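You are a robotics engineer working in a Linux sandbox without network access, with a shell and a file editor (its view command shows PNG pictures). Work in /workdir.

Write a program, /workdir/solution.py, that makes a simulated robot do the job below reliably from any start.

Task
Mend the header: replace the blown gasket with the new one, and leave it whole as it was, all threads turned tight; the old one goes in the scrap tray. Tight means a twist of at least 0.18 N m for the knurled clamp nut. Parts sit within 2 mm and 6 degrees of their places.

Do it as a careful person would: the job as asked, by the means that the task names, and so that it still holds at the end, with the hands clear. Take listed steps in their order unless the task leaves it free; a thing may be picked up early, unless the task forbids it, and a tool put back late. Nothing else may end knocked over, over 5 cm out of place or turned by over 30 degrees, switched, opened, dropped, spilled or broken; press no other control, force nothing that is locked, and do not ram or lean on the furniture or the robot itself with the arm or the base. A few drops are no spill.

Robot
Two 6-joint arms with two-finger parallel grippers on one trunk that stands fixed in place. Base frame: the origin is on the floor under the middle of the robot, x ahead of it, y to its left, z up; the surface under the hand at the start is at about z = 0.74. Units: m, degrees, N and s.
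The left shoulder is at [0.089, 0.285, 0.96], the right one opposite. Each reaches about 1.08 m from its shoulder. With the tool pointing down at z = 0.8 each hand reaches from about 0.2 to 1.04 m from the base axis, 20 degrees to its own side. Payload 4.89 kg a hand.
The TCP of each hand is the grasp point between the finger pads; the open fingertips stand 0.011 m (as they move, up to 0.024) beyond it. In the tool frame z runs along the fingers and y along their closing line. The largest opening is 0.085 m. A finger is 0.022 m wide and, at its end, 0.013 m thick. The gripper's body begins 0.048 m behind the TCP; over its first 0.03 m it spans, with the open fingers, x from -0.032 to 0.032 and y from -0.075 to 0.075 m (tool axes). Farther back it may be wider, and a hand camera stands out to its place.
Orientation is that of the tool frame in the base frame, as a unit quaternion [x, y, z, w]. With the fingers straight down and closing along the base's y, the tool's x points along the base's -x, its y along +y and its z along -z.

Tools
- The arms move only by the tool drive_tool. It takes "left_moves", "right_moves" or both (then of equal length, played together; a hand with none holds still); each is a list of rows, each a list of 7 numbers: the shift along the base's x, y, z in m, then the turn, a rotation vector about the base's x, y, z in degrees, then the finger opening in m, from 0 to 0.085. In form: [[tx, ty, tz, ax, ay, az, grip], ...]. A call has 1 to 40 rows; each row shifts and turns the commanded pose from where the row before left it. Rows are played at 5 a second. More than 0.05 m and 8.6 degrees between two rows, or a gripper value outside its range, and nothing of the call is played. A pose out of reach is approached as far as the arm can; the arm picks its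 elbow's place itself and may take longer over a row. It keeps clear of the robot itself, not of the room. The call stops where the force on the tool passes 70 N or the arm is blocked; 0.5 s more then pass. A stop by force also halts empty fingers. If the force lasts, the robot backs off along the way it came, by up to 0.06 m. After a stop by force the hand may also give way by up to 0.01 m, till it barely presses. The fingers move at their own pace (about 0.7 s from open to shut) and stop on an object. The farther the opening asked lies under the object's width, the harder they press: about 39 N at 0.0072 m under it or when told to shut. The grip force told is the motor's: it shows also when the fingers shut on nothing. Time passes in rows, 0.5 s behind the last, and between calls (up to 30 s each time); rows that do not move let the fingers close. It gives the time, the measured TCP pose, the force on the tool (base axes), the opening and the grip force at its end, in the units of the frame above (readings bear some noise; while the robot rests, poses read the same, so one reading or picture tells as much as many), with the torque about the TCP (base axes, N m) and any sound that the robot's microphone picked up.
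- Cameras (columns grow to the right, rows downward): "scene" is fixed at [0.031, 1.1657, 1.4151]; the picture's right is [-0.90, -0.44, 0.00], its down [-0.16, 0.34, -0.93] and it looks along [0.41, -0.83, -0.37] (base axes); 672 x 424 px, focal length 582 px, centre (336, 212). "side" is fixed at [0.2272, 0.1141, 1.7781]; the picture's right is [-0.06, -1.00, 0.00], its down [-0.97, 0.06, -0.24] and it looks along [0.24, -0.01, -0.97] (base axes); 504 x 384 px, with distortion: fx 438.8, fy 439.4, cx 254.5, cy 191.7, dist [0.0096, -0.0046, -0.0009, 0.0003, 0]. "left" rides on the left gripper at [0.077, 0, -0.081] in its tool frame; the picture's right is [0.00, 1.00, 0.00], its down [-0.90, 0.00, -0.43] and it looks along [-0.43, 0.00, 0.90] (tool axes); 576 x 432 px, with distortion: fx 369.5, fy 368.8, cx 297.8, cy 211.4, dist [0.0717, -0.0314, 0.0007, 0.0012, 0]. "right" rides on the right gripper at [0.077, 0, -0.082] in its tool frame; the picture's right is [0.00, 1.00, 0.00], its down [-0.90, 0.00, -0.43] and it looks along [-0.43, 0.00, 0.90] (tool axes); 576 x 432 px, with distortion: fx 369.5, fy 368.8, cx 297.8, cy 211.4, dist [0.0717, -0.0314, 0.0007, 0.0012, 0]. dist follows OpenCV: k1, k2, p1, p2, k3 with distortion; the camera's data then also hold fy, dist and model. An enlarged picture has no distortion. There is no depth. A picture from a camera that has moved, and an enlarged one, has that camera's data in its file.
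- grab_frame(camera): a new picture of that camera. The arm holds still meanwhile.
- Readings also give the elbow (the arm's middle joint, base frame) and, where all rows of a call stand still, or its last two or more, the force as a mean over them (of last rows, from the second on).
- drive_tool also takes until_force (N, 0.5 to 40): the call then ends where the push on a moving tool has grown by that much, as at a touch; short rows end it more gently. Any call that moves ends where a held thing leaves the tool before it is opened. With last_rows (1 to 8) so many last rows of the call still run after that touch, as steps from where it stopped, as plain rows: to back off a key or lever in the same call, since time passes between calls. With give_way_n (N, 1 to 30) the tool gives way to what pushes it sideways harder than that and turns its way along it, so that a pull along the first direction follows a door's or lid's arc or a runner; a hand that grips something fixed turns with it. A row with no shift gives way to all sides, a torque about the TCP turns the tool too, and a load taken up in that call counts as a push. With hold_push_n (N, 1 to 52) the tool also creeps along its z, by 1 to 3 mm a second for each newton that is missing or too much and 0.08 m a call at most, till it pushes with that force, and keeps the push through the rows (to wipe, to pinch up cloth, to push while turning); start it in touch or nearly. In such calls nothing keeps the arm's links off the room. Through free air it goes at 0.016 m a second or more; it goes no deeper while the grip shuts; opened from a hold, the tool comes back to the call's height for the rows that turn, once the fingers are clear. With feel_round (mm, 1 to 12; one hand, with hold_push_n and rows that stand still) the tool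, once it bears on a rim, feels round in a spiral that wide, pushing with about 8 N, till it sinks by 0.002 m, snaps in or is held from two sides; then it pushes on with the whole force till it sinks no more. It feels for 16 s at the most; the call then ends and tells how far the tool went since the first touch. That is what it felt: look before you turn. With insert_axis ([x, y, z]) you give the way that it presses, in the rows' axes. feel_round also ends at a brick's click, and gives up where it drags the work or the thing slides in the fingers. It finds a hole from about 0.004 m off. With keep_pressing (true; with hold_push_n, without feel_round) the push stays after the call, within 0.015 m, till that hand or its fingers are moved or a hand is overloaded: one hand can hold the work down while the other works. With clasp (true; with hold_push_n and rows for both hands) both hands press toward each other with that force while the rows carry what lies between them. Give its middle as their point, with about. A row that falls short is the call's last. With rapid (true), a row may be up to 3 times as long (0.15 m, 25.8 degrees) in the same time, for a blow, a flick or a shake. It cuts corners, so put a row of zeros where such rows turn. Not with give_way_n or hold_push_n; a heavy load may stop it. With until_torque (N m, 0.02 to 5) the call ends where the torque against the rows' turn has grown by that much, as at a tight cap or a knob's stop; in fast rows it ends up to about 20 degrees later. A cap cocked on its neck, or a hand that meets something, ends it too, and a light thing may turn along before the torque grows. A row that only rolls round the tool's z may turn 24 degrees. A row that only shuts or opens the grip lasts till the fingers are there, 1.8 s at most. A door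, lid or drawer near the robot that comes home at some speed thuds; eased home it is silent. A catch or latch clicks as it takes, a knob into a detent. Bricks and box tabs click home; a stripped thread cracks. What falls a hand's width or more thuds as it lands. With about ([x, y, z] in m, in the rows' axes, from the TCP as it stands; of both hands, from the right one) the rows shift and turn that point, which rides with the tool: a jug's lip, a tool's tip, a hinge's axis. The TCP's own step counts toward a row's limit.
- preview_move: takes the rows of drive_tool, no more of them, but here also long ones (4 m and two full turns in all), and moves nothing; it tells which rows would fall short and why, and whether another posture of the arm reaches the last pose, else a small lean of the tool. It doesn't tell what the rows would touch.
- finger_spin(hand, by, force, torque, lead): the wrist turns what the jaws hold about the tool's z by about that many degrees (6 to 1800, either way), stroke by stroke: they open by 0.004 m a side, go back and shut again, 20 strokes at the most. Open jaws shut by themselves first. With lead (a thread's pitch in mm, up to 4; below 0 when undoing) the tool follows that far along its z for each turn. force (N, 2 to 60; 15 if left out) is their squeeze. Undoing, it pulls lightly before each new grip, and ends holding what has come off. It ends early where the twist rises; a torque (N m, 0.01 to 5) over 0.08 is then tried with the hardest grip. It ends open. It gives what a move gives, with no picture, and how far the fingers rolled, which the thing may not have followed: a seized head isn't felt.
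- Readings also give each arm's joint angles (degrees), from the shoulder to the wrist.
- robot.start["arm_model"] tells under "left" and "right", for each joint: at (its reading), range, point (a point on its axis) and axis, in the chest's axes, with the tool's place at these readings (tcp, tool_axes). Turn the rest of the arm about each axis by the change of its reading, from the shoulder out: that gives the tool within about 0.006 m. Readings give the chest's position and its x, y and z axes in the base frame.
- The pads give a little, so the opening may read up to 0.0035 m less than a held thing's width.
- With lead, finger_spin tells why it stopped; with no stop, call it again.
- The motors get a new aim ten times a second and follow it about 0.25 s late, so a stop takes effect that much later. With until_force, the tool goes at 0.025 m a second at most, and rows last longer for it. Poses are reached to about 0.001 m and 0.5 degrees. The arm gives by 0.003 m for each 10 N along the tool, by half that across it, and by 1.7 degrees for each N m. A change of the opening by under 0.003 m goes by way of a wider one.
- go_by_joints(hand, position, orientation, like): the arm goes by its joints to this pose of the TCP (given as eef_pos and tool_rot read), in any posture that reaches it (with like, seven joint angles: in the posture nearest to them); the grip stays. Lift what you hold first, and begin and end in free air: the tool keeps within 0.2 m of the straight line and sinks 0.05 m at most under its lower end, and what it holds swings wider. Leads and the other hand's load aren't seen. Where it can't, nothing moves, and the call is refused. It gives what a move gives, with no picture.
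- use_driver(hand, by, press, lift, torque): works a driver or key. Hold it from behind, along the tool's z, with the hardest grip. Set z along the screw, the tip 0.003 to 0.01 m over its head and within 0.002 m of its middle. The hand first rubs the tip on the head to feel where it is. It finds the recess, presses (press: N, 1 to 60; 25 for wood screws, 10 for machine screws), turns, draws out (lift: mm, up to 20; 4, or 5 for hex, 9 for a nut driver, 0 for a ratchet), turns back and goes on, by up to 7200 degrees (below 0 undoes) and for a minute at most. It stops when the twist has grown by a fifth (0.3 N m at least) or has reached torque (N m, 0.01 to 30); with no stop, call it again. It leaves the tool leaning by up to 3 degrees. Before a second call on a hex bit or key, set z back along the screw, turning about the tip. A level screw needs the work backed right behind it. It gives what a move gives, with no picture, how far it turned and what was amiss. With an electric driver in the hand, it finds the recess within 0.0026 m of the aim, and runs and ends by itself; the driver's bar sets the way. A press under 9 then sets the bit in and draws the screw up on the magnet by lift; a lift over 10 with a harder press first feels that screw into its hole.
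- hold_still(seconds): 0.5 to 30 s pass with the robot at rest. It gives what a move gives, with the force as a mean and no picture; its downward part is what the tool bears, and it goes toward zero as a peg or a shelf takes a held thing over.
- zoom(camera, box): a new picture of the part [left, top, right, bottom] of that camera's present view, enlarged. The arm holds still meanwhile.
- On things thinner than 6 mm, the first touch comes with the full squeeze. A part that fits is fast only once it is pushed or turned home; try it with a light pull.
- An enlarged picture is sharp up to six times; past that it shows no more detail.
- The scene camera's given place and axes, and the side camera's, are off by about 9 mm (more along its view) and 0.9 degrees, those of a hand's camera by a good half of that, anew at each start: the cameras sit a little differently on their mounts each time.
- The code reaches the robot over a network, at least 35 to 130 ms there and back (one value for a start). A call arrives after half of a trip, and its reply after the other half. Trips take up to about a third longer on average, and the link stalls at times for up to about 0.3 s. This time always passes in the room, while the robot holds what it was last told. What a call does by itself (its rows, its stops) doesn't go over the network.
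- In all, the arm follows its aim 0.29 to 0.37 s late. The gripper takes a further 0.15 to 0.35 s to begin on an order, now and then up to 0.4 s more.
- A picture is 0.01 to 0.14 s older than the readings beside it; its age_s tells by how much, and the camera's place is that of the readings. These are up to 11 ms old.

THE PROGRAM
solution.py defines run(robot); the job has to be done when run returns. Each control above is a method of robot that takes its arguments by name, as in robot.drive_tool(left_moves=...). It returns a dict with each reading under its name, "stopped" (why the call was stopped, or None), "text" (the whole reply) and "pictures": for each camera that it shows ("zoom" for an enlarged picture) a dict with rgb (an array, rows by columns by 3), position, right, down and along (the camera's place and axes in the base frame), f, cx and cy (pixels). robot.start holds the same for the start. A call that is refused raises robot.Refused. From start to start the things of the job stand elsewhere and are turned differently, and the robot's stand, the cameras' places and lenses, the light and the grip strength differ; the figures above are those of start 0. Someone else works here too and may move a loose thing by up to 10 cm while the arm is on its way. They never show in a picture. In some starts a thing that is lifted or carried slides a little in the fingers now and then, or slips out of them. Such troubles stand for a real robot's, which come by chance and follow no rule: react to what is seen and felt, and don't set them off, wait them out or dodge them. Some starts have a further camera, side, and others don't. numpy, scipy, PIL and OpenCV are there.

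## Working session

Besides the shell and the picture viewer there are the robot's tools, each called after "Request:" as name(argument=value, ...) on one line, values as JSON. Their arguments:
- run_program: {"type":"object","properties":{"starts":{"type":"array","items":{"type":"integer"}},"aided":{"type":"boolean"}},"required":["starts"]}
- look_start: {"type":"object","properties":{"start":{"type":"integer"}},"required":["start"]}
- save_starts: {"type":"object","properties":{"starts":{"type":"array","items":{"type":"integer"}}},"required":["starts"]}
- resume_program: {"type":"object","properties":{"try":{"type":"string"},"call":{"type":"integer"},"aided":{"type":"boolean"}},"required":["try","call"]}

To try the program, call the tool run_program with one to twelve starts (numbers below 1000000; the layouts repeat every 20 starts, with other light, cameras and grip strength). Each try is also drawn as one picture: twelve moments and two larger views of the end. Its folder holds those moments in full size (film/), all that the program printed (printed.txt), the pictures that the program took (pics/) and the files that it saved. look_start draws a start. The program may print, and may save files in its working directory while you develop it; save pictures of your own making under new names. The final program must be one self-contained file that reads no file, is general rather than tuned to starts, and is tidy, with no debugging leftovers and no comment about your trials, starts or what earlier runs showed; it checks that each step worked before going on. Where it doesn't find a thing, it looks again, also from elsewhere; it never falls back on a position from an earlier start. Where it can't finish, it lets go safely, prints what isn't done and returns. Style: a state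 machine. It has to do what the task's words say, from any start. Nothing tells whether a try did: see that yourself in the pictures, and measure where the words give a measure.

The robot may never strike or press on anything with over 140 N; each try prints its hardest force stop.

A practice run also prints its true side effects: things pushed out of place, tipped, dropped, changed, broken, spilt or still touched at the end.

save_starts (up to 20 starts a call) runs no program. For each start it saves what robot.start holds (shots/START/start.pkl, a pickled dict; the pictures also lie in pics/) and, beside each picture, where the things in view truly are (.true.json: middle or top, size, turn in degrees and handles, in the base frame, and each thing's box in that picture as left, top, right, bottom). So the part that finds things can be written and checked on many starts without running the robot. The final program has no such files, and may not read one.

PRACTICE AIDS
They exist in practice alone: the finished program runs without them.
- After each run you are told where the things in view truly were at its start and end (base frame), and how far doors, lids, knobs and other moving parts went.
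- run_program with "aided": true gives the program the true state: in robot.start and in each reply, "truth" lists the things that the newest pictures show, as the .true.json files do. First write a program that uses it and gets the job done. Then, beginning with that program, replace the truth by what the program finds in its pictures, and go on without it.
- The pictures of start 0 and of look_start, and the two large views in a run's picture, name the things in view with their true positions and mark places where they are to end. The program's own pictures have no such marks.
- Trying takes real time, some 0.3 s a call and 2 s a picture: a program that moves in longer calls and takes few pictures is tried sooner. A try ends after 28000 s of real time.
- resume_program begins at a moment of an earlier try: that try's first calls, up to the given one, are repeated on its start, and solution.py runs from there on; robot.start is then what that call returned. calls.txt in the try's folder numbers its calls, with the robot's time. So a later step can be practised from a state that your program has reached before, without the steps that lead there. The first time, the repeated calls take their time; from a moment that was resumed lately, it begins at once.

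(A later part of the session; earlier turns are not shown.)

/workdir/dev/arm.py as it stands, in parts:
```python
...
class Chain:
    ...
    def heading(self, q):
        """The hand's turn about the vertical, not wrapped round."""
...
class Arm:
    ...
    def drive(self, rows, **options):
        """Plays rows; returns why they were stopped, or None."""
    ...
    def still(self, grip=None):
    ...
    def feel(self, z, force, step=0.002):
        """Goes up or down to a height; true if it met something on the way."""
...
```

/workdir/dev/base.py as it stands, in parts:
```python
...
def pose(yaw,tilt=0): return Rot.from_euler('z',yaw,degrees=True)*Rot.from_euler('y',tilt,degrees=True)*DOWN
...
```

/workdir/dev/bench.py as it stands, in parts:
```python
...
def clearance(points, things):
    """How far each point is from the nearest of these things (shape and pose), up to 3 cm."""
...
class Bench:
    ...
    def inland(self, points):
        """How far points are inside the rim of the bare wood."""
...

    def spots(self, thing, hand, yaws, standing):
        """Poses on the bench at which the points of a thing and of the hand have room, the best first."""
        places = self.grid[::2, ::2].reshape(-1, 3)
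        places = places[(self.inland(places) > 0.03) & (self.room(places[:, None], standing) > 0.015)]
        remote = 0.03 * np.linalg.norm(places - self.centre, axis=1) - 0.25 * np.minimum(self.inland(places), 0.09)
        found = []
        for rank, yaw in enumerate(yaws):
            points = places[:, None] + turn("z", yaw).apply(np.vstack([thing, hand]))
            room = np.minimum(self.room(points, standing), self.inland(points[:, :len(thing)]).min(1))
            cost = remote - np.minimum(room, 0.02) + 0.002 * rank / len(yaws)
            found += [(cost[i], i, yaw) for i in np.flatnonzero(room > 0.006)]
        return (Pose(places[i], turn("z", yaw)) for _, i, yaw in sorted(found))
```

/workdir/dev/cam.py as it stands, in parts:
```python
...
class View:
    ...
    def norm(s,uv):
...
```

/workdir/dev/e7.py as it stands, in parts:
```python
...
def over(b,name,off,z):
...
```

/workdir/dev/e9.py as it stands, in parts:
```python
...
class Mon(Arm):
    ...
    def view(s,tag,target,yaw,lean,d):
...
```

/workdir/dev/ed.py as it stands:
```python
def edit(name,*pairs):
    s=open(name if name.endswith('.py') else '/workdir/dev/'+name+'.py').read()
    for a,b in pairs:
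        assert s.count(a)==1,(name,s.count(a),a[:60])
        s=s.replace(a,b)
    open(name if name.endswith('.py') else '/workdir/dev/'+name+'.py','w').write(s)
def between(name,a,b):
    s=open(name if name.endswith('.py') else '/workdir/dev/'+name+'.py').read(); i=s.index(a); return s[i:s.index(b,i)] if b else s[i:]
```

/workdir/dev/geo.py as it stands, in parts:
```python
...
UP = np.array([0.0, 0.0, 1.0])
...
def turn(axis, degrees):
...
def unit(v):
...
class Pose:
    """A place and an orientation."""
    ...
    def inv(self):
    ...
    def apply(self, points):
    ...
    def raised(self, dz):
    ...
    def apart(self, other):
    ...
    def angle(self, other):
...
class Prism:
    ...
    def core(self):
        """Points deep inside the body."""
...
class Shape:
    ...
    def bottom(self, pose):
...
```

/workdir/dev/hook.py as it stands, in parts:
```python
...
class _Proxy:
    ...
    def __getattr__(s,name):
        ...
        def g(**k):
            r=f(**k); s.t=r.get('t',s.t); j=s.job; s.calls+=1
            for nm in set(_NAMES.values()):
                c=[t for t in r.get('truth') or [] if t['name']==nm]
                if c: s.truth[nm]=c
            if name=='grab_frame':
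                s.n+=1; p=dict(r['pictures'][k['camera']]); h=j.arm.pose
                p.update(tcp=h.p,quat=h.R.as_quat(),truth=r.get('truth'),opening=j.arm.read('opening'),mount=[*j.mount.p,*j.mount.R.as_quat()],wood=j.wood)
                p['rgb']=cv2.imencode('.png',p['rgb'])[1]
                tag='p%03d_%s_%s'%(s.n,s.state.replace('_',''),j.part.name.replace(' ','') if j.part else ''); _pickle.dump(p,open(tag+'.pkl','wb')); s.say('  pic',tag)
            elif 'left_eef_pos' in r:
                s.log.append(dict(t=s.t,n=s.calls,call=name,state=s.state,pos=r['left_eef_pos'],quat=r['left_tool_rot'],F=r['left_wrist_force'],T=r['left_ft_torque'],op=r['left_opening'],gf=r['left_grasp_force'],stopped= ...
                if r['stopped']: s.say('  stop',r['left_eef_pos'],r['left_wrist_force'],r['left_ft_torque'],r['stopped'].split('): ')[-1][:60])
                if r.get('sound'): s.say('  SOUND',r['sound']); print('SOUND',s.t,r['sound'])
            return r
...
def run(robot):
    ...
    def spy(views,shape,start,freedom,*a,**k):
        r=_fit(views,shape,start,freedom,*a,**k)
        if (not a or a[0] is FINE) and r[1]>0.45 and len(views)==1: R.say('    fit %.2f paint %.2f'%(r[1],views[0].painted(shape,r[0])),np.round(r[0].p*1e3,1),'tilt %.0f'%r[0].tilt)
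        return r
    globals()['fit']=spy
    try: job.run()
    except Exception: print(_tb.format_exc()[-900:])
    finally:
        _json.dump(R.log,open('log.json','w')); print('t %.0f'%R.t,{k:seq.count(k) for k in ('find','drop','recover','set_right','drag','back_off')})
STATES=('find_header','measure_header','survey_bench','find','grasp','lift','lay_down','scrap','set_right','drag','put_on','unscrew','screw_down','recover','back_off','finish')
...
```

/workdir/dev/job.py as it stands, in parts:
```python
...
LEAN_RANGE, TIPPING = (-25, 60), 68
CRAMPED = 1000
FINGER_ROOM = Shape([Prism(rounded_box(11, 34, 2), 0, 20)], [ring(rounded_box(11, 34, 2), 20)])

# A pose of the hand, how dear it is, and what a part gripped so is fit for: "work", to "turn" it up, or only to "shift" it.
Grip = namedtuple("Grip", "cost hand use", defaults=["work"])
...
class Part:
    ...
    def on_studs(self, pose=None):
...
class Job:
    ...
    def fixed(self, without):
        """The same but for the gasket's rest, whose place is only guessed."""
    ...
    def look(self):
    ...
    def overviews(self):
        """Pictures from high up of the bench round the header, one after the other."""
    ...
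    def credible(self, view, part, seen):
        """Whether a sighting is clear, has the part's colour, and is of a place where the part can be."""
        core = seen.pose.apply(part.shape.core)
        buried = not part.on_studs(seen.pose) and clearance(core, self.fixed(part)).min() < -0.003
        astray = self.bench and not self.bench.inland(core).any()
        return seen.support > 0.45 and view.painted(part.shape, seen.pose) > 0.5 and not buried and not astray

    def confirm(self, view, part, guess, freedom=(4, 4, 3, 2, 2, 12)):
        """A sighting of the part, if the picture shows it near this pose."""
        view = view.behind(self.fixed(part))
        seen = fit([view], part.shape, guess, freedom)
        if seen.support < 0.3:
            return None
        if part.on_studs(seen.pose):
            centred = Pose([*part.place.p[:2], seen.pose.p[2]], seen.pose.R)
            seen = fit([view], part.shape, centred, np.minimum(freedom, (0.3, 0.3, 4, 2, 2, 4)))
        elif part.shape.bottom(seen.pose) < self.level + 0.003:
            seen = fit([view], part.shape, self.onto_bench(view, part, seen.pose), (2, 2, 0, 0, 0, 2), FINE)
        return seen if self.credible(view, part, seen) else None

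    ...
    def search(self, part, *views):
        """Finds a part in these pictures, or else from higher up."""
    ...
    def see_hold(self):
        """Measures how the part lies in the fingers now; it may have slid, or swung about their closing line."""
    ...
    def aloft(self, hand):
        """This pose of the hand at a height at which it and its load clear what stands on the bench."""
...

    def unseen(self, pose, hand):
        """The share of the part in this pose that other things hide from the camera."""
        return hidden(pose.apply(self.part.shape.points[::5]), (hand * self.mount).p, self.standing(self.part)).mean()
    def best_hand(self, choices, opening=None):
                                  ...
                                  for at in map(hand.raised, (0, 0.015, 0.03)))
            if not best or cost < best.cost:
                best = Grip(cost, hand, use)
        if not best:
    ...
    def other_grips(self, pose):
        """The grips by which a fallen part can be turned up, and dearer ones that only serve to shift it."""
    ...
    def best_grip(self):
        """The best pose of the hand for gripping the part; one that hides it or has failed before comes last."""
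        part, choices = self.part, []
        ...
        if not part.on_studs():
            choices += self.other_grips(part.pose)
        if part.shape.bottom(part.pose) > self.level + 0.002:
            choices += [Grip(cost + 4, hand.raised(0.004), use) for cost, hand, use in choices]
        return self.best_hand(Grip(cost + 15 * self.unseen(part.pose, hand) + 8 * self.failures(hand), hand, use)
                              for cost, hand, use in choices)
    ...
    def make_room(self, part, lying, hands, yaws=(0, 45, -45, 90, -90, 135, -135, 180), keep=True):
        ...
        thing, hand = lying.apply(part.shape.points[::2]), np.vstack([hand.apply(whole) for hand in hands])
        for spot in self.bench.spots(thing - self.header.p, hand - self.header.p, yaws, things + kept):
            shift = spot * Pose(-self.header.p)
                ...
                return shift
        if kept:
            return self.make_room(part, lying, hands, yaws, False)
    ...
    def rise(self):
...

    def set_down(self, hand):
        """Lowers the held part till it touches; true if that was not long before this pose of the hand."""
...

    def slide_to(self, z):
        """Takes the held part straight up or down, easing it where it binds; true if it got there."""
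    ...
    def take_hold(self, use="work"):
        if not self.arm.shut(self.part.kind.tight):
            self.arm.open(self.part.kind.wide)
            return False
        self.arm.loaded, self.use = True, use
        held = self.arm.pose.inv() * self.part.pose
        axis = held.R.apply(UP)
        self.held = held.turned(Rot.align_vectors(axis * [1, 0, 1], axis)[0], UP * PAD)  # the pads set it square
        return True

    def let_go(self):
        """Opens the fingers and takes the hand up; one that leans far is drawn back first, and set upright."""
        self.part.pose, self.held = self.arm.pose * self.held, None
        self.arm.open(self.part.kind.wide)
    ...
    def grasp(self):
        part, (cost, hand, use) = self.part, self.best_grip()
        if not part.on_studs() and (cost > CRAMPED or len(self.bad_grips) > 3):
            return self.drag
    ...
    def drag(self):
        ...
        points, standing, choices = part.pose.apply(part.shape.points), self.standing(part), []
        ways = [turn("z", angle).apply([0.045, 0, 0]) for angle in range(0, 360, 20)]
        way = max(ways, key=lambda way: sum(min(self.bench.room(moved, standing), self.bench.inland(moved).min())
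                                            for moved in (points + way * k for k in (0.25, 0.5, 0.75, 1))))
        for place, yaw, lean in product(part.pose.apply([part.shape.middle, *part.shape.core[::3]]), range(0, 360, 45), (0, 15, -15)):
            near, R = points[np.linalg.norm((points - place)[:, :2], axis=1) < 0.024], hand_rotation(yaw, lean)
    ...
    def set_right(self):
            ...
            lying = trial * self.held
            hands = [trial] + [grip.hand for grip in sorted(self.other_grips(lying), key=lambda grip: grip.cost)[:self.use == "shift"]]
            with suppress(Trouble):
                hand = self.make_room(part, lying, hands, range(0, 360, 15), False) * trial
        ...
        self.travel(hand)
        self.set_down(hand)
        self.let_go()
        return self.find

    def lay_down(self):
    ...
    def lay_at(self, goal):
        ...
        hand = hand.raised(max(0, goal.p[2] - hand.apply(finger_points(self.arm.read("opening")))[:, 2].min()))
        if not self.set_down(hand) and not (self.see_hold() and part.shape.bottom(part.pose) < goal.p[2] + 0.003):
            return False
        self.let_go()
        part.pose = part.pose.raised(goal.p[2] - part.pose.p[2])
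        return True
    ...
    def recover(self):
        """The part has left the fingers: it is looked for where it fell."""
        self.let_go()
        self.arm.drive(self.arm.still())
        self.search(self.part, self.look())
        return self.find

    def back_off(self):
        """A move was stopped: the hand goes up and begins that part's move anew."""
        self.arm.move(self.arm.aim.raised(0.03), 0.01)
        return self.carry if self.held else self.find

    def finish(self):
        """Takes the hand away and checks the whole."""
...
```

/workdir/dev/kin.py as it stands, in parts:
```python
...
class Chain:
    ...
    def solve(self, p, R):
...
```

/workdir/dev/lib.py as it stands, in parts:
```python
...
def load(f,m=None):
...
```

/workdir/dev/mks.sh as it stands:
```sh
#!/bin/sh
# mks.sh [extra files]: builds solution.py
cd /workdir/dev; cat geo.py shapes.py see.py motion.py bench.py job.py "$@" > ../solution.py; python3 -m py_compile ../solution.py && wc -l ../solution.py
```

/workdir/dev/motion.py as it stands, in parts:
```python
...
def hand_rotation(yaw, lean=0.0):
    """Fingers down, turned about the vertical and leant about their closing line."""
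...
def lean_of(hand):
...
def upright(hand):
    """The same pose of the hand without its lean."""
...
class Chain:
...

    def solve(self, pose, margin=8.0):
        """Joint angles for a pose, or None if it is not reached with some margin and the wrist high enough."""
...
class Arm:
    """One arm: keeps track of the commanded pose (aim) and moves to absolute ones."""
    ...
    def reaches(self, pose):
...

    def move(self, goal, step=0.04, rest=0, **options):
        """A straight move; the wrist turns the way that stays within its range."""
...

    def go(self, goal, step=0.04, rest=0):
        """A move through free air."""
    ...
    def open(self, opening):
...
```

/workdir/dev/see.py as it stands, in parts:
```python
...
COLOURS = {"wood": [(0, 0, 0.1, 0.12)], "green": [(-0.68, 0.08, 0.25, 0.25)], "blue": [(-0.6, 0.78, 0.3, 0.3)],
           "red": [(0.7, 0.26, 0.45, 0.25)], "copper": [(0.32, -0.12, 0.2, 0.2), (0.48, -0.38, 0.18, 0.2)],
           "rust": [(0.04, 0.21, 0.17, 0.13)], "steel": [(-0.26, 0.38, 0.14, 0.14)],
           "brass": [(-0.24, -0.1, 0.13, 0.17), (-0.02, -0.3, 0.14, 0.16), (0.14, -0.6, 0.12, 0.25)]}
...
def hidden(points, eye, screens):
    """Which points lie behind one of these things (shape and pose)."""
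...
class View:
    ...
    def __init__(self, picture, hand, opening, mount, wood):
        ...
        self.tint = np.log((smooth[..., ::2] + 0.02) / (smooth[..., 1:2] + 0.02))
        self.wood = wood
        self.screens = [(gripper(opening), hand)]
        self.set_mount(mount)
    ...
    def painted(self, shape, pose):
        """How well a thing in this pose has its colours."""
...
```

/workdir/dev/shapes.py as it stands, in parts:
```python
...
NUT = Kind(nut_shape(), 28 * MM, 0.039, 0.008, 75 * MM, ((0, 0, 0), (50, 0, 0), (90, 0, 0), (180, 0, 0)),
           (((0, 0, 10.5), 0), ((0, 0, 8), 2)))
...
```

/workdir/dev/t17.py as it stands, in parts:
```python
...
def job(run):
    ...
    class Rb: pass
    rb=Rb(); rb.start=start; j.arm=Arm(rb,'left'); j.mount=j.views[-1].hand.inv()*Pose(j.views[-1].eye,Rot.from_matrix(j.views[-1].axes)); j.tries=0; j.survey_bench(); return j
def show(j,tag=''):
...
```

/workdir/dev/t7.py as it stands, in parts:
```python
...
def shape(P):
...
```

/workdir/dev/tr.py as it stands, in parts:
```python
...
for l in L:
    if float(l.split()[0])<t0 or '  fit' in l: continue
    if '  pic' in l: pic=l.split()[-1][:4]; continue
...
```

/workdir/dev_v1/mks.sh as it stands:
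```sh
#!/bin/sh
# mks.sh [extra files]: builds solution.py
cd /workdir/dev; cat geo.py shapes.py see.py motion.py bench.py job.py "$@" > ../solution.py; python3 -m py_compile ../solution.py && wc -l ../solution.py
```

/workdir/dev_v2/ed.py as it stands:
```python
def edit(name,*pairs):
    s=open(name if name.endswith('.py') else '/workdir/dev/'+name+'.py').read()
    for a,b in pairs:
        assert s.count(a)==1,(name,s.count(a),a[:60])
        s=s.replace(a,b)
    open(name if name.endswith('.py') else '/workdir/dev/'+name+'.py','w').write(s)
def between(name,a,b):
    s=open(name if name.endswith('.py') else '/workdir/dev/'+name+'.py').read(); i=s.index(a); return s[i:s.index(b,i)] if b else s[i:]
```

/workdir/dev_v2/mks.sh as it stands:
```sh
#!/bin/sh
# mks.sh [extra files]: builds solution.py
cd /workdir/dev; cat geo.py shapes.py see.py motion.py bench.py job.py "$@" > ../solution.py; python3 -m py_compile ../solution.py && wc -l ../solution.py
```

View /workdir/pics/m.png

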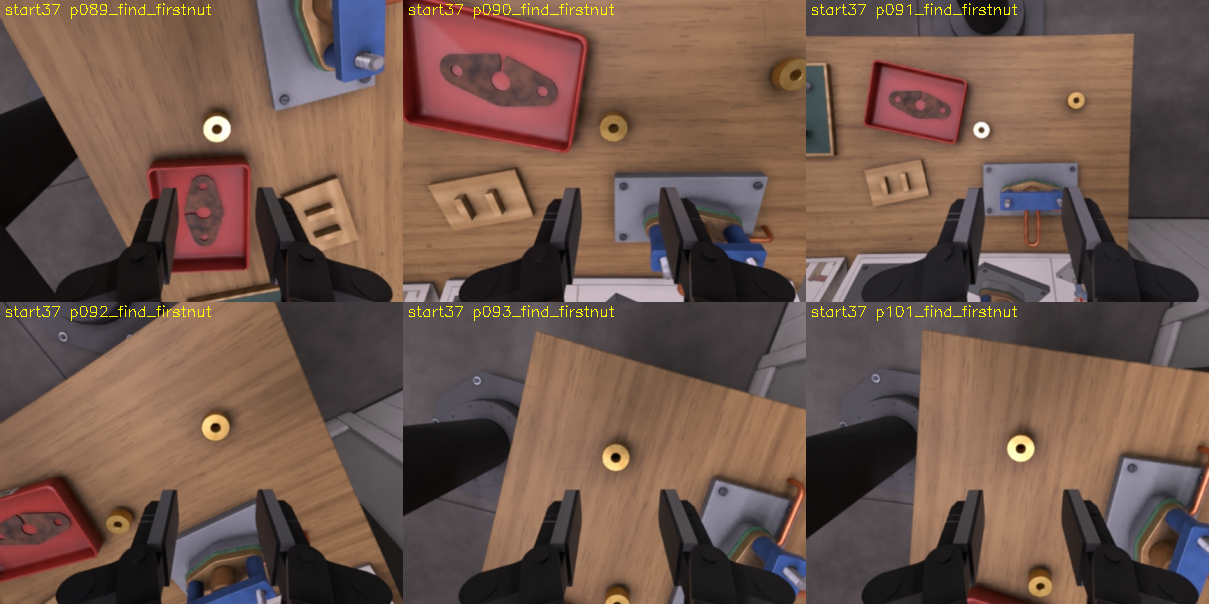

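```bash
cd /workdir/dev; cat lib.py | head -70; cat t10.py t5.py; cat > t18.py <<'EOF'
from lib import *
import pickle,glob
for tag,(u,v) in (('p089',(310,184)),('p091',(250,186)),('p093',(304,222)),('p101',(307,208)),('p090',(300,183))):
    p=pickle.load(open(glob.glob(f'../runs/025_start37/{tag}*')[0],'rb')); im=cv2.imdecode(p['rgb'],1)
    print(tag,[im[v+dv,u+du].tolist() for du,dv in ((-11,0),(11,0),(0,-11),(0,11),(-8,0),(8,0))],im[v,u+60].tolist())
start=pickle.load(open(sorted(glob.glob('/workdir/shots/*/start.pkl'))[0],'rb')); c=Chain(start,'left'); print(c.range)
for yaw in (0,90,180): print(c.solve(Pose([0.2,0.167,0.79],hand_rotation(yaw)),-50))
EOF
python3 t18.py
```

```text
import sys,glob,pickle,os,json,time
exec(''.join(open(f'/workdir/dev/{n}.py').read() for n in ('geo','shapes','see','motion','bench','job')))
SHAPES={'new gasket':NEW_GASKET.shape,'old gasket':OLD_GASKET.shape,'casting':CASTING.shape,'yoke':YOKE.shape,'nut':NUT.shape,'tray':TRAY.shape}
np.set_printoptions(suppress=True,linewidth=200,precision=2)
def files(run,tag): return sorted(glob.glob(f'/workdir/runs/{run}/p*_{tag}.pkl'))
def pk(f):
    p=pickle.load(open(f,'rb'))
    if p['rgb'].ndim<3: p['rgb']=cv2.imdecode(p['rgb'],1)
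    return p
def mount(run):
    f=f'/workdir/runs/{run}/mount2.json'
    if not os.path.exists(f):
        V=[load(x,Pose()) for x in files(run,'[sv]?')]; m=V[0].hand.inv()*camera_pose(pk(files(run,'s0')[0]))
        for v in V: v.set_mount(m)
        m,n=calibrate(V,m); json.dump([*m.p,*m.R.as_quat()],open(f,'w'))
    m=json.load(open(f)); return Pose(m[:3],Rot.from_quat(m[3:]))
def load(f,m=None):
    p=pk(f)
    if 'mount' in p:
        q=pk(sorted(glob.glob(os.path.dirname(f)+'/p*.pkl'))[-1]) if int(os.path.basename(f)[1:4])<14 else p
        v=View(p,Pose(p['tcp'],Rot.from_quat(p['quat'])),p['opening'],Pose(q['mount'][:3],Rot.from_quat(q['mount'][3:])),q['wood']); v.truth=p['truth']; v.name='/'.join(f.split('/')[-2:])[4:-4]; v.opening=p['opening']; return v
    pass; v=View(p,Pose(p['tcp'],Rot.from_quat(p['quat'])),p['opening'],mount(f.split('/')[-2]) if m is None else m,WOOD); v.truth=p['truth']; v.wood=wood(f.split('/')[-2]); v.name='/'.join(f.split('/')[-2:])[4:-4]; v.opening=p['opening']; return v
NAMES={'new gasket':'new gasket','old gasket':'blown gasket','casting':'header casting','yoke':'clamp yoke','nut':'knurled clamp nut','tray':'scrap tray'}
HALF={'new gasket':(0,0,1),'old gasket':(0,0,1),'casting':(0,29,16.5),'yoke':(0,0,17),'nut':(0,0,8),'tray':(0,0,4)}
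def truth(v,k):
    return [Pose(t.get('centre') or t['top'],turn('z',t['yaw']))*Pose(-np.array(HALF[k])*MM) for t in v.truth or [] if t['name']==NAMES[k]]
def draw(v,items,sc=2,box=None):
    im=cv2.resize(v.rgb,None,fx=sc,fy=sc,interpolation=cv2.INTER_CUBIC)
    for sh,pose in items:
        e=sh.edges_from(pose.inv().apply(v.eye))[0]; e=e[v.shows(pose.apply(e))]
        for u in (v.project(pose.apply(e[:,:3]))+.5)*sc-.5: cv2.circle(im,tuple(np.round(u).astype(int).tolist()),1,(0,255,255) if sh.paint else (255,0,255),-1)
    if box: im=np.ascontiguousarray(im[int(box[1]*sc):int(box[3]*sc),int(box[0]*sc):int(box[2]*sc)])
    cv2.putText(im,v.name,(4,14),0,0.5,(255,255,0),1); return im
def sheet(ims,cols,out='/workdir/pics/m.png'):
    ims=list(ims)
    while len(ims)%cols: ims.append(ims[0]*0)
    cv2.imwrite(out,np.vstack([np.hstack(ims[j:j+cols]) for j in range(0,len(ims),cols)])[:,:,::-1])
def diff(a,b,period=360):
    return np.r_[(a.p-b.p)*1e3,(a.yaw-b.yaw+period/2)%period-period/2,a.tilt]

import functools
@functools.cache
def wood(run):
    p=pk(files(run,'v0')[0]); t=View(p,Pose(),0.08,Pose(),WOOD).tint.reshape(-1,2); return np.median(t[np.linalg.norm(t-WOOD,axis=1)<0.15],0)

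KEY={'firstnut':0,'secondnut':1,'yoke':2,'casting':3,'oldgasket':4,'newgasket':5}
TN=['nut','nut','yoke','casting','old gasket','new gasket','tray']
class FakeArm: pass
def mock(run):
    F=sorted(glob.glob(f'/workdir/runs/{run}/p*.pkl')); V=[load(f) for f in F if 'measureheader' in f][-10:]
    j=Job.__new__(Job); j.held=j.part=j.bench=j.rest=j.use=None; j.bad_grips=[]
    y=truth(V[3],'yoke')[0]; j.header=Pose([*y.p[:2],0.74],y.R); j.header=fit(V[3:],HEADER,j.header,(5,5,5,0,0,5)).pose
    def seated(name,kind,x=0): pl=j.header*Pose([x*MM,0,kind.seat]); return Part(name,kind,pl,pl)
    j.parts=[seated('first nut',NUT,35),seated('second nut',NUT,-35),seated('yoke',YOKE),seated('casting',CASTING),seated('old gasket',OLD_GASKET),seated('new gasket',NEW_GASKET),Part('scrap tray',TRAY)]
    j.parts[5].pose=None; j.views=V; j.files=F; j.old,j.tray=j.parts[4],j.parts[6]
    return j
def sync(j,v,cur=None):
    for i,(p,n) in enumerate(zip(j.parts,TN)):
        T=truth(v,n)
        if n=='nut':
            if i==cur or cur not in (0,1):
                T=[t for t in T if t.apart(j.parts[1-i].pose)>0.01] if i==cur else [t for t in T if t.apart(p.pose)<0.01]
                if T: p.pose=min(T,key=p.pose.apart)
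        elif T: p.pose=T[0]
# finds parts from scratch in pictures where they lie on the bench; compares with the truth
from lib import *
import collections
def setup(run):
    j=mock(run)
    for i in (5,6): j.search(j.parts[i],*j.views[:3])
    j.run_name=run
    j.bench=Bench(j.header.p,j.views,j.standing()); return j
def test(j,f,i,show=None):
    v=load(f); p=j.parts[i]; raw=[t for t in v.truth or [] if t['name']==NAMES[TN[i]]]
    for q,n in zip(j.parts,TN):
        T=[t for t in v.truth or [] if t['name']==NAMES[n] and not t.get('tilt')]
        if n!='nut' and q is not p and T: q.pose=Pose(T[0].get('centre') or T[0]['top'],turn('z',T[0]['yaw']))*Pose(-np.array(HALF[n])*MM)
    if i<2 and len(raw)==2:
        raw.sort(key=lambda t:-t['tilt']-(min(abs(t['centre'][2]-z) for z in (.748,.823))>.003)); j.parts[1-i].pose=Pose(raw[1]['centre'])*Pose([0,0,-.008])
    if not raw: return
    p.pose=p.place; t0=time.time(); p.pose=p.place.raised(0.3); s=best_of(j.confirm(v,p,g) for g in j.askew(v,p)) if os.environ.get('ASKEW') else j.spot(v,p); t=raw[0]
    if s: print(v.name,'sup %.2f paint %.2f'%(s.support,v.painted(p.shape,s.pose)),'err',np.round((s.pose.apply(np.array(HALF[TN[i]])*MM)-t['centre'])*1e3,1),'tilt %.0f/%d'%(s.pose.tilt,t['tilt']),'%.1fs'%(time.time()-t0),flush=True)
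    else: print(v.name,'NONE tilt',t['tilt'],'%.1fs'%(time.time()-t0),flush=True)
    if show is not None: show.append(draw(v,[(p.shape,s.pose)] if s else [],0.8))
if __name__=='__main__':
    show=[]
    for spec in sys.argv[1:]:
        run,ns=spec.split(':'); j=setup(run)
        for n in ns.split(','):
            f=glob.glob(f'/workdir/runs/{run}/p{int(n):03d}_*.pkl')[0]; test(j,f,KEY[f[:-4].split('_')[-1]],show)
    sheet(show,3)
from lib import *
import collections
R=collections.defaultdict(list)
for run in sys.argv[1:]:
    j=mock(run); t0=time.time()
    for i in (5,6):
        j.search(j.parts[i],*j.views[:3]); T=[t for v in j.views for t in truth(v,TN[i])][0]; R['survey',TN[i]].append([1,1,*diff(j.parts[i].pose,T,180)])
    j.bench=Bench(j.header.p,j.views,j.standing()); t1=time.time()
    for f in j.files:
        _,st,nm=os.path.basename(f)[:-4].split('_')
        if nm not in KEY or st=='finish': continue
        v=load(f); i=KEY[nm]; sync(j,v,i); p=j.parts[i]; T=p.pose
        if not truth(v,TN[i]): continue
        g=T.nudged(np.random.default_rng(len(f)).normal(size=6)*[1,1,1,0,0,1],Rot.identity())
        if st in ('find','grasp','screwdown'):
            s=j.confirm(v,p,g); key=st+(' studs' if p.on_studs() else ' bench')
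        else:
            s=track(v,p.shape,g,(6,1,6,2,6,4),v.hand.R); key='hand'
        if not s or s.support<0.5: print('miss',v.name); continue
        R[key,TN[i]].append([s.support,v.behind(j.standing(p)).painted(p.shape,s.pose),*diff(s.pose,T,p.shape.period)])
    print(run,'%.1f %.1f'%(t1-t0,time.time()-t1))
for k in sorted(R):
    a=np.array(R[k]); print('%-28s'%str(k),len(a),'sup',np.percentile(a[:,0],[0,50]),'paint %.2f'%a[:,1].min(),'mean',a[:,2:].mean(0),'max',np.abs(a[:,2:]).max(0))
p089 [[255, 255, 233], [255, 255, 250], [255, 255, 225], [255, 255, 212], [198, 179, 151], [254, 245, 231]] [168, 129, 100]
p091 [[231, 215, 195], [235, 226, 221], [246, 241, 240], [192, 168, 152], [251, 249, 244], [251, 250, 248]] [148, 111, 90]
p093 [[254, 211, 134], [224, 174, 106], [200, 156, 94], [254, 217, 136], [169, 132, 81], [222, 178, 117]] [145, 107, 83]
p101 [[255, 255, 183], [255, 254, 179], [255, 222, 143], [255, 255, 190], [197, 175, 118], [255, 244, 171]] [155, 114, 90]
p090 [[158, 118, 64], [148, 112, 63], [163, 124, 73], [184, 142, 83], [140, 105, 61], [120, 88, 49]] [133, 99, 75]
[[-170.  170.]
 [ -95.  112.]
 [   2.  164.]
 [ -66.  273.]
 [-170.  170.]
 [-175.  175.]]
[ 33.41  -1.94 156.15 154.21  90.    33.41]
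[ 33.41  -1.94 156.15 154.21  90.   123.41]
[  33.41   -1.94  156.15  154.21   90.   -146.59]
```

```bash
cd /workdir/dev; grep -n RECOVER ../runs/025_start34/trace.txt | cut -c1-60; python3 tr.py 025_start34 34 | cut -c1-215
```

```text
114:278 #110 RECOVER yoke the bench at [476.8 124.5 842.5] y
198:414 #161 RECOVER yoke the bench at [435.8 -10.5 873.5] y
== 025_start34
414 RECOVER | p034 search [279 -11 750] yaw 89 tilt 84 err [-0 -2 -3] -0 tilt 83
418 FIND | grip turn cost 49 yaw -180 lean 0 [285 -46 767] | p035 search [280 -9 753] yaw 89 tilt 83 err [ 0 -0 -0 ] -0 tilt 83
428 GRASP | grip turn cost 46 yaw -180 lean 0 [286 -44 770]
444 LIFT | p037 hold True [ -6 -36 16] at [279 -8 871] yaw 92 tilt 84 err [-0 0 0] 0 tilt 83
450 SET_RIGHT | stop [0.3697, -0.0942, 0.7819] touch
480 FIND | grip work cost 8 yaw -103 lean 0 [ 337 -125 813] | askew 0.82 | p039 search [ 359 -130 764] yaw -94 tilt 83 err [-0 0 1] 0 tilt 82
499 GRASP | grip turn cost 37 yaw -5 lean -11 [354 -96 773] | stop [0.3532, -0.0955, 0.7767] touch
520 LIFT | p041 hold True [ -8 -36 19] at [ 365 -133 870] yaw -91 tilt 82 err [ 0 -0 -0] 0 tilt 83
526 SET_RIGHT | stop [0.3683, -0.0943, 0.787] touch
555 FIND | grip work cost 4 yaw -100 lean 0 [ 340 -126 818] | askew 0.79 | p043 search [ 341 -132 764] yaw -114 tilt 83 err [-0 -0 1] 0 tilt 83
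575 GRASP | grip turn cost 37 yaw -25 lean -11 [348 -97 773] | stop [0.3481, -0.0979, 0.777] touch
598 LIFT | p045 hold True [ -8 -36 19] at [ 345 -135 870] yaw -111 tilt 83 err [ 0 -0 0] -0 tilt 83
604 SET_RIGHT | stop [0.3681, -0.0943, 0.784] touch
635 FIND | grip work cost 4 yaw -98 lean 0 [ 340 -126 815] | askew 0.81 | p047 search [ 349 -135 767] yaw -119 tilt 90 err [0 0 1] 0 tilt 90
653 GRASP | grip turn cost 39 yaw -30 lean -18 [ 358 -101 775] | stop [0.3586, -0.1014, 0.791] touch
666 FIND | grip turn cost 47 yaw -30 lean -18 [ 358 -101 775] | p048 search [ 349 -135 766] yaw -119 tilt 90 err [-0 -0 0] 0 tilt 90
669 GRASP | grip turn cost 47 yaw -30 lean -18 [ 358 -101 774] | stop [0.3573, -0.1018, 0.7907] touch
674 FIND | grip turn cost 55 yaw -30 lean -18 [ 358 -101 774] | p049 search [ 349 -135 766] yaw -119 tilt 90 err [-0 -0 0] 0 tilt 90
678 GRASP | grip turn cost 55 yaw -30 lean -18 [ 357 -101 774] | stop [0.3555, -0.1006, 0.7901] touch
683 FIND | grip turn cost 61 yaw -30 lean -25 [ 322 -159 793] | p050 search [ 349 -135 766] yaw -119 tilt 90 err [0 0 0] 0 tilt 90
688 GRASP | grip turn cost 61 yaw -30 lean -25 [ 322 -159 793]
688 DRAG | stop [0.3325, -0.1255, 0.8037] touch
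704 FIND | grip turn cost 37 yaw -30 lean -25 [ 280 -143 789] | askew 0.8 | p052 search [ 319 -126 759] yaw -120 tilt 86 err [-0 -0 0] -0 tilt 85
719 FIND | grip turn cost 37 yaw -30 lean -18 [328 -91 773] | p053 search [ 319 -126 758] yaw -120 tilt 86 err [ 0 -0 0] -0 tilt 85
728 GRASP | grip turn cost 37 yaw -30 lean -18 [328 -91 772]
738 LIFT | stop [0.3291, -0.0899, 0.7747] the held thing left the tool; the commanded pose is now the | p055 hold True [ -6 -36 20] at [ 321 -128 868] yaw -117 tilt 85 err [-0 -0 0] 0 tilt 85
747 SET_RIGHT
763 BACK_OFF | p056 hold True [ -6 -36 20] at [273 -85 902] yaw 106 tilt 11 err [-0 -0 -0] 0 tilt 12
765 SET_RIGHT
781 BACK_OFF | p057 hold True [ -6 -36 20] at [274 -84 902] yaw 106 tilt 12 err [ 0 0 -0] -0 tilt 13
783 SET_RIGHT
```

```bash
cd /workdir/dev; python3 tr.py 025_start18 14 | cut -c1-215; python3 tr.py 025_start29 16 | cut -c1-215
```

```text
== 025_start18
644 RECOVER | p064 search [479 58 739] yaw -50 tilt 0 err [ 0 -1 -6] -0 tilt 16
648 FIND | grip work cost 1034 yaw -231 lean 0 [479 59 760] | p065 search [477 61 739] yaw -49 tilt 0 err [-1 1 -6] 0 tilt 16
656 GRASP | grip work cost 1030 yaw -229 lean 0 [478 61 760]
656 DRAG | stop [0.4927, 0.0573, 0.772] touch
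685 FIND | grip work cost 1026 yaw -49 lean 0 [433 61 760] | p066 search [436 58 739] yaw -51 tilt 0 err [ 0 -1 -6] -0 tilt 17
688 GRASP | grip work cost 1028 yaw -52 lean 0 [436 59 760]
688 DRAG | stop [0.4372, 0.0602, 0.7738] touch
705 FIND | grip work cost 1027 yaw -52 lean 10 [393 57 762] | p067 search [394 62 752] yaw -38 tilt 1 err [-1 1 4] -0 tilt 2
707 GRASP | grip work cost 27 yaw -38 lean 25 [400 58 774] | stop [0.4002, 0.0573, 0.7805] touch
719 FIND | grip work cost 35 yaw -38 lean 25 [400 58 774] | p068 search [395 61 750] yaw -38 tilt 0 err [-0 0 2] -0 tilt 7
723 GRASP | grip work cost 1021 yaw -38 lean 0 [395 62 767]
723 DRAG | stop [0.3953, 0.0622, 0.7737] touch
745 FIND | grip work cost 1049 yaw -38 lean 10 [420 99 768] | askew 0.91 | p070 search [403 74 743] yaw -25 tilt 12 err [-1 0 -2] -0 tilt 15
761 FIND | grip work cost 2063 yaw -25 lean 0 [404 74 760] | p071 search [404 74 743] yaw -25 tilt 12 err [-0 0 -2] -0 tilt 15
== 025_start29
445 RECOVER | p045 search [410 -64 772] yaw -86 tilt 0 err [ 0 0 -1] -0 tilt 0
449 FIND | grip work cost 23 yaw -266 lean -15 [411 -68 794] | p046 search [410 -64 773] yaw -86 tilt 0 err [ 0 0 -0] -0 tilt 0
457 GRASP | grip work cost 17 yaw -266 lean 0 [410 -64 793]
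470 FIND | grip work cost 19 yaw -86 lean 0 [410 -65 793] | p048 search [412 -66 773] yaw -85 tilt 0 err [-0 -0 -0] 0 tilt 0
478 GRASP | grip work cost 16 yaw -86 lean 0 [413 -66 794]
490 FIND | grip work cost 22 yaw -86 lean 20 [413 -71 795] | p050 search [410 -67 773] yaw -86 tilt 0 err [-0 0 -0] -0 tilt 0
495 GRASP | grip work cost 22 yaw -86 lean 20 [411 -72 795]
505 FIND | grip work cost 23 yaw -266 lean -15 [411 -71 795] | p052 search [411 -62 773] yaw -82 tilt 0 err [ 0 0 -0] 0 tilt 0
514 GRASP | grip work cost 23 yaw -263 lean 0 [411 -63 794]
527 FIND | grip work cost 26 yaw -83 lean 0 [411 -63 794] | p054 search [410 -63 773] yaw -82 tilt 0 err [-0 -0 -0] 0 tilt 0
536 GRASP | grip work cost 24 yaw -83 lean 0 [411 -63 793]
536 DRAG | stop [0.4111, -0.0635, 0.7997] touch
552 FIND | grip work cost 15 yaw -83 lean 10 [369 -82 795] | askew 0.57 | p056 search [379 -71 760 ] yaw -82 tilt 67 err [ 0 -0 -0] -0 tilt 70
567 FIND | grip work cost 2046 yaw -82 lean 20 [380 -77 778] | p057 search [379 -71 759] yaw -82 tilt 67 err [ 0 -0 -0] -0 tilt 70
577 GRASP | grip work cost 2044 yaw -82 lean 20 [380 -77 778]
577 DRAG | stop [0.3782, -0.0719, 0.7977] touch
```

```bash
cd /workdir/dev; cat > t19.py <<'EOF'
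import json,glob,sys
from lib import *
for f in sorted(glob.glob('../runs/%s_*/log.json'%sys.argv[1])):
    L=json.load(open(f)); out=[]
    for i,l in enumerate(L):
        if l['state']=='set_right' and l['gf']<5 and L[i-1]['gf']>8 and L[i-1]['state']=='set_right':
            k=i-1
            while L[k]['pos'][2]<0.86: k-=1
            P=Pose(l['pos'],Rot.from_quat(l['quat']))
            out.append('%.0f: op %.0f lean %.0f early %.0f%s'%(l['t'],L[i-1]['op']*1e3,lean_of(P),(L[i-1]['pos'][2]-L[k+1]['pos'][2]+0.05)*1e3,'' if L[i-1]['stopped'] else ' (no touch)'))
    print(f.split('/')[2],*out,sep=' | ')
EOF
python3 t19.py 025; python3 t19.py 024
```

```text
025_start18
025_start26
025_start27 | 332: op 26 lean 60 early 0 | 388: op 25 lean 60 early 1 | 975: op 25 lean 60 early 0 | 1028: op 25 lean 60 early 0
025_start28 | 421: op 23 lean 60 early -1 | 510: op 23 lean 60 early -1
025_start29
025_start30
025_start31 | 304: op 26 lean 25 early 0
025_start33 | 697: op 18 lean 60 early 16 (no touch) | 749: op 18 lean 60 early 12 (no touch) | 818: op 18 lean 60 early 10 (no touch) | 878: op 18 lean 60 early 20 (no touch) | 934: op 18 lean 59 early 7 (no touch) | 991: op 18 lean 59 early 8 (no touch) | 1053: op 18 lean 60 early 42 (no touch) | 1105: op 18 lean 59 early 41 (no touch)
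025_start34 | 474: op 22 lean 60 early 20 | 549: op 22 lean 60 early 26 | 629: op 22 lean 60 early 22 | 787: op 22 lean 55 early 49 (no touch)
025_start35 | 561: op 9 lean 0 early -6 (no touch) | 616: op 18 lean 60 early 46 (no touch) | 690: op 17 lean 60 early 44 (no touch) | 746: op 18 lean 59 early 40 (no touch) | 807: op 18 lean 60 early 45 (no touch) | 848: op 18 lean -25 early 50
025_start36
025_start37 | 335: op 25 lean 60 early -1 | 828: op 23 lean -0 early 2 | 889: op 23 lean 60 early 10 | 989: op 24 lean 60 early 4
024_start18
024_start26
024_start27
024_start28
024_start29
024_start30
024_start31
024_start33
024_start34
024_start35
024_start36
024_start37
```

```bash
cd /workdir/dev; cat > p1.py <<'EOF'
from ed import *
edit('see',('''        self.wood = wood
        self.screens''','''        self.tint[smooth[..., :2].min(-1) > 0.94] = wood + COLOURS["brass"][0][:2]  # polished brass glares white
        self.wood = wood
        self.screens'''))
edit('motion',("def solve(self, pose, margin=8.0):","def solve(self, pose, margin=3.0):"),
(between('motion','    def move(self, goal','    def go(self'),'''    def rows_to(self, goal, step, pace=8):
        """Rows of a straight move, in which the wrist turns the way that stays within its range; none if out of reach."""
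        way, yaw, tilt = goal.p - self.aim.p, 0.0, (self.aim.R.inv() * goal.R).as_rotvec()
        if np.linalg.norm(tilt) > 0.1:
            q = self.chain.solve(goal, 0)
            if q is None:
                return []
            yaw = self.chain.heading(q) - self.chain.heading(self.joints)
            tilt = (self.aim.R.inv() * turn("z", -yaw) * goal.R).as_rotvec()
        n = int(np.ceil(max(1, np.linalg.norm(way) / step, (abs(yaw) + np.degrees(np.linalg.norm(tilt))) / pace)))
        turned = [turn("z", yaw * i / n) * self.aim.R * Rot.from_rotvec(tilt * i / n) for i in range(n + 1)]
        return [[*way / n, *(b * a.inv()).as_rotvec(degrees=True), self.grip] for a, b in zip(turned, turned[1:])]

    def gets_to(self, over, z):
        """Whether the arm can go to a pose, and from there straight down to a height, without meeting the robot."""
        rows = self.rows_to(over, 0.15, 45)
        down = [[0, 0, z - over.p[2], 0, 0, 0, self.grip]]
        return bool(rows) and "short" not in self.robot.preview_move(**{f"{self.hand}_moves": np.array(rows + down).tolist()})["text"]

    def move(self, goal, step=0.04, rest=0, **options):
        """A straight move; returns why it was stopped, or None."""
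        rows = self.rows_to(goal, step)
        return self.drive(rows + self.still() * rest, **options) if rows else "out of reach"

'''))
edit('bench',('''    def spots(self''','''    def crowding(self, points, standing):
        """How closely a set of points is hemmed in by things and by the rim."""
        room = np.minimum(self.room(points[:, None], standing), self.inland(points))
        return np.mean((0.03 - room) ** 3)

    def spots(self'''))
edit('job',
(between('job','        core = seen.pose.apply(part.shape.core)','    def confirm'),'''        core = seen.pose.apply(part.shape.core)
        beyond = core.mean(0) + 0.04 * unit(core.mean(0) - view.eye)
        twins = [(other.shape, other.pose) for other in self.parts if other.kind is part.kind and other is not part]
        taken = clearance(core, self.fixed(part)).min() < -0.003 or hidden(beyond, view.eye, twins)
        astray = self.bench and not self.bench.inland(core).any()
        return (seen.support > 0.45 and view.painted(part.shape, seen.pose) > 0.5
                and (part.on_studs(seen.pose) or not taken) and not astray)

'''),
('''    def unseen(self''','''    def in_reach(self, hand):
        """Whether the hand can come down to this pose from above."""
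        return self.arm.gets_to(self.aloft(hand), hand.p[2])

    def unseen(self'''),
("            if not best or cost < best.cost:\n","            if (not best or cost < best.cost) and self.in_reach(hand):\n"),
('''        """The best pose of the hand for gripping the part; one that hides it or has failed before comes last."""''',
 '''        """The best pose of the hand for gripping the part, or else for looking at it; one that has failed before comes last."""'''),
('''            choices += self.other_grips(part.pose)
''','''            choices += self.other_grips(part.pose)
            above = part.pose.apply(part.shape.middle) + UP * 0.1
            choices += [Grip(CRAMPED, Pose(above, hand_rotation(yaw)), "look") for yaw in range(0, 360, 60)]
'''),
('''what a part gripped so is fit for: "work", to "turn" it up, or only to "shift" it.''','''its use: to "work" with the part, to "turn" it up, to "shift" it, or only to "look".'''),
(between('job','        for spot in self.bench.spots(','        if kept:'),'''        refused = []
        for spot in self.bench.spots(thing - self.header.p, hand - self.header.p, yaws, things + kept):
            shift = spot * Pose(-self.header.p)
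            if np.hypot(*spot.p[:2]) < 0.27 or any(spot.apart(other) < 0.035 and spot.angle(other) < 20 for other in refused):
                continue
            if all(self.arm.reaches(shift * hand) and self.in_reach(shift * hand) for hand in hands):
                return shift
            refused.append(spot)
'''),
(between('job','    def set_down(self','    def slide_to'),'''    def set_down(self, hand, floor):
        """Lowers the held part to this pose of the hand and lets go of it; false if something holds it up over the floor."""
        self.arm.go(hand.raised(0.05), 0.02)
        if not self.arm.feel(hand.p[2] + 0.006, 5, 0.004):
            self.arm.feel(hand.p[2] - 0.005, 4, 0.0015)
        if self.arm.pose.p[2] > hand.p[2] + 0.004:
            if not self.see_hold() or self.part.shape.bottom(self.part.pose) > floor + 0.003:
                return False
        self.let_go()
        return True

'''),
('''        self.arm.open(self.part.kind.wide)
        if self.arm.aim.tilt < 145:
            self.arm.go(self.arm.aim * Pose([0, 0, -0.04]), 0.01)
            self.rise()
            self.arm.go(upright(self.arm.aim))
        self.rise()
''','''        self.arm.open(self.part.kind.wide)
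        if self.arm.aim.tilt < 145:
            self.arm.move(self.arm.aim * DRAWN_BACK, 0.01)
        self.draw_up()

    def draw_up(self):
        """Takes the hand up and sets it upright if it leans far."""
        self.rise()
        if self.arm.aim.tilt < 145:
            self.arm.go(upright(self.arm.aim))
'''),
('''        """Opens the fingers and takes the hand up; one that leans far is drawn back first, and set upright."""''','''        """Opens the fingers and takes the hand up; one that leans far is drawn back first."""'''),
("CRAMPED = 1000\n","CRAMPED = 1000\nDRAWN_BACK = Pose([0, 0, -0.04])\n"),
("(cost > CRAMPED or len(self.bad_grips) > 3)","(cost >= CRAMPED or len(self.bad_grips) > 3)"),
(between('job','        ways = [turn("z", angle)','        for place, yaw, lean in product'),'''        ways = [turn("z", angle).apply([0.06, 0, 0]) for angle in range(0, 360, 15)]
        lowered = points + UP * (self.level - points[:, 2].min())
        way = min(ways, key=lambda way: sum(self.bench.crowding(lowered + way * share, standing) for share in (0.3, 0.55, 0.8)))
'''),
('''            hands = [trial] + [grip.hand for grip in sorted(self.other_grips(lying), key=lambda grip: grip.cost)[:self.use == "shift"]]
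''','''            next_grips = sorted(self.other_grips(lying), key=lambda grip: grip.cost) if self.use == "shift" else []
            hands = [trial, trial * DRAWN_BACK] + [grip.hand for grip in next_grips[:1]]
'''),
('''        self.set_down(hand)
        self.let_go()
        return self.find
''','''        if self.set_down(hand, self.level):
            return self.find
        self.bench.blocked.append((FINGER_ROOM, Pose([*hand.p[:2], self.level], turn("z", upright(hand).yaw))))
        self.draw_up()
        return self.carry
'''),
('''        if not self.set_down(hand) and not (self.see_hold() and part.shape.bottom(part.pose) < goal.p[2] + 0.003):
            return False
        self.let_go()
''','''        if not self.set_down(hand, goal.p[2]):
            return False
'''),
('''        """The part has left the fingers: it is looked for where it fell."""''','''        """The part has left the fingers: it is looked for where it fell, and so is whatever it may have struck."""'''),
('''        self.search(self.part, self.look())
        return self.find
''','''        self.search(self.part, self.look())
        if not self.part.on_studs():
            views = list(islice(self.overviews(), 3))
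            for other in self.parts:
                if other is not self.part and not other.on_studs():
                    with suppress(Trouble):
                        self.search(other, *views)
        return self.find
'''))
edit('hook',("            elif 'left_eef_pos' in r:","            elif name=='preview_move':\n                s.prev=s.__dict__.get('prev',0)+1\n                if 'short' in r['text']: s.say('    preview',r['text'][22:110])\n            elif 'left_eef_pos' in r:"),
("print('t %.0f'%R.t,","print('t %.0f previews %d'%(R.t,R.__dict__.get('prev',0)),"))
edit('tr',("or '  fit' in l:","or '  fit' in l or '  preview' in l:"))
edit('t17',("j.arm=Arm(rb,'left');","j.arm=Arm(rb,'left'); j.arm.gets_to=lambda *a:True;"))
EOF
python3 p1.py; python3 t17.py 025_start36; cat > t20.py <<'EOF'
from t17 import *
j=job('025_start37'); j.parts[0].pose=Pose([0.4268,0.0534,0.739]); j.parts[1].pose=Pose([0.3871,0.1951,0.739]); j.part=j.parts[0]
for n in (89,91,93,101):
    v=load(glob.glob(f'../runs/025_start37/p{n:03d}*')[0]); s=j.spot(v,j.part); print(n,s and (s.support,s.pose.p*1e3,s.pose.tilt,v.painted(NUT.shape,s.pose)))
EOF
python3 t20.py
```

```text
025_start36 [0.53 0.03 0.74] 24s
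  first nut   bench  work cost    6 yaw  -30 lean   0 0.7s  -> [-140.   70.    0.] cost 0 1.9s
  second nut  bench  work cost    6 yaw  -30 lean   0 0.5s  -> [  20. -290.    0.] cost 0 1.6s
  yoke        bench  work cost    6 yaw  -90 lean   0 0.1s  -> [ -20. -220.    0.] cost 1 1.6s
  casting     bench  work cost    6 yaw  -90 lean   0 0.1s  -> [-120.  -10.    0.] cost 0 1.8s
  old gasket  tray   work cost   17 yaw  -90 lean   0 0.4s  -> [-114. -141.    5.] cost 12 0.0s
  new gasket  header work cost    3 yaw -100 lean   0 0.2s  -> [-0. -0. 30.] cost 15 0.0s
  casting     header work cost    0 yaw  -45 lean   0 0.1s  -> [-0. -0. 32.] cost 2 0.0s
  yoke        header work cost    1 yaw   -0 lean   0 0.3s  -> [-0. -0. 41.] cost 1 0.0s
  first nut   header work cost    0 yaw  -45 lean   0 0.6s  -> [ -0. -35.  75.] cost 1 0.1s
  second nut  header work cost    0 yaw  -60 lean   0 0.7s  -> [ 0. 35. 75.] cost 1 0.1s
89 (0.9154749507397677, array([430.65,  49.05, 739.05]), np.float64(0.30000596241330574), 0.999996294454786)
91 (0.9901169323706412, array([430.92,  48.59, 739.07]), np.float64(0.4318030813618169), 0.999998835653447)
93 None
101 (0.913232104162152, array([430.72,  49.53, 739.06]), np.float64(0.3515244375573934), 0.9570444730013914)
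```

```bash
cd /workdir/dev; ./mks.sh hook.py; rm -rf ../runs/02[0-3]_*/p*.pkl
```

```text
1725 ../solution.py
```

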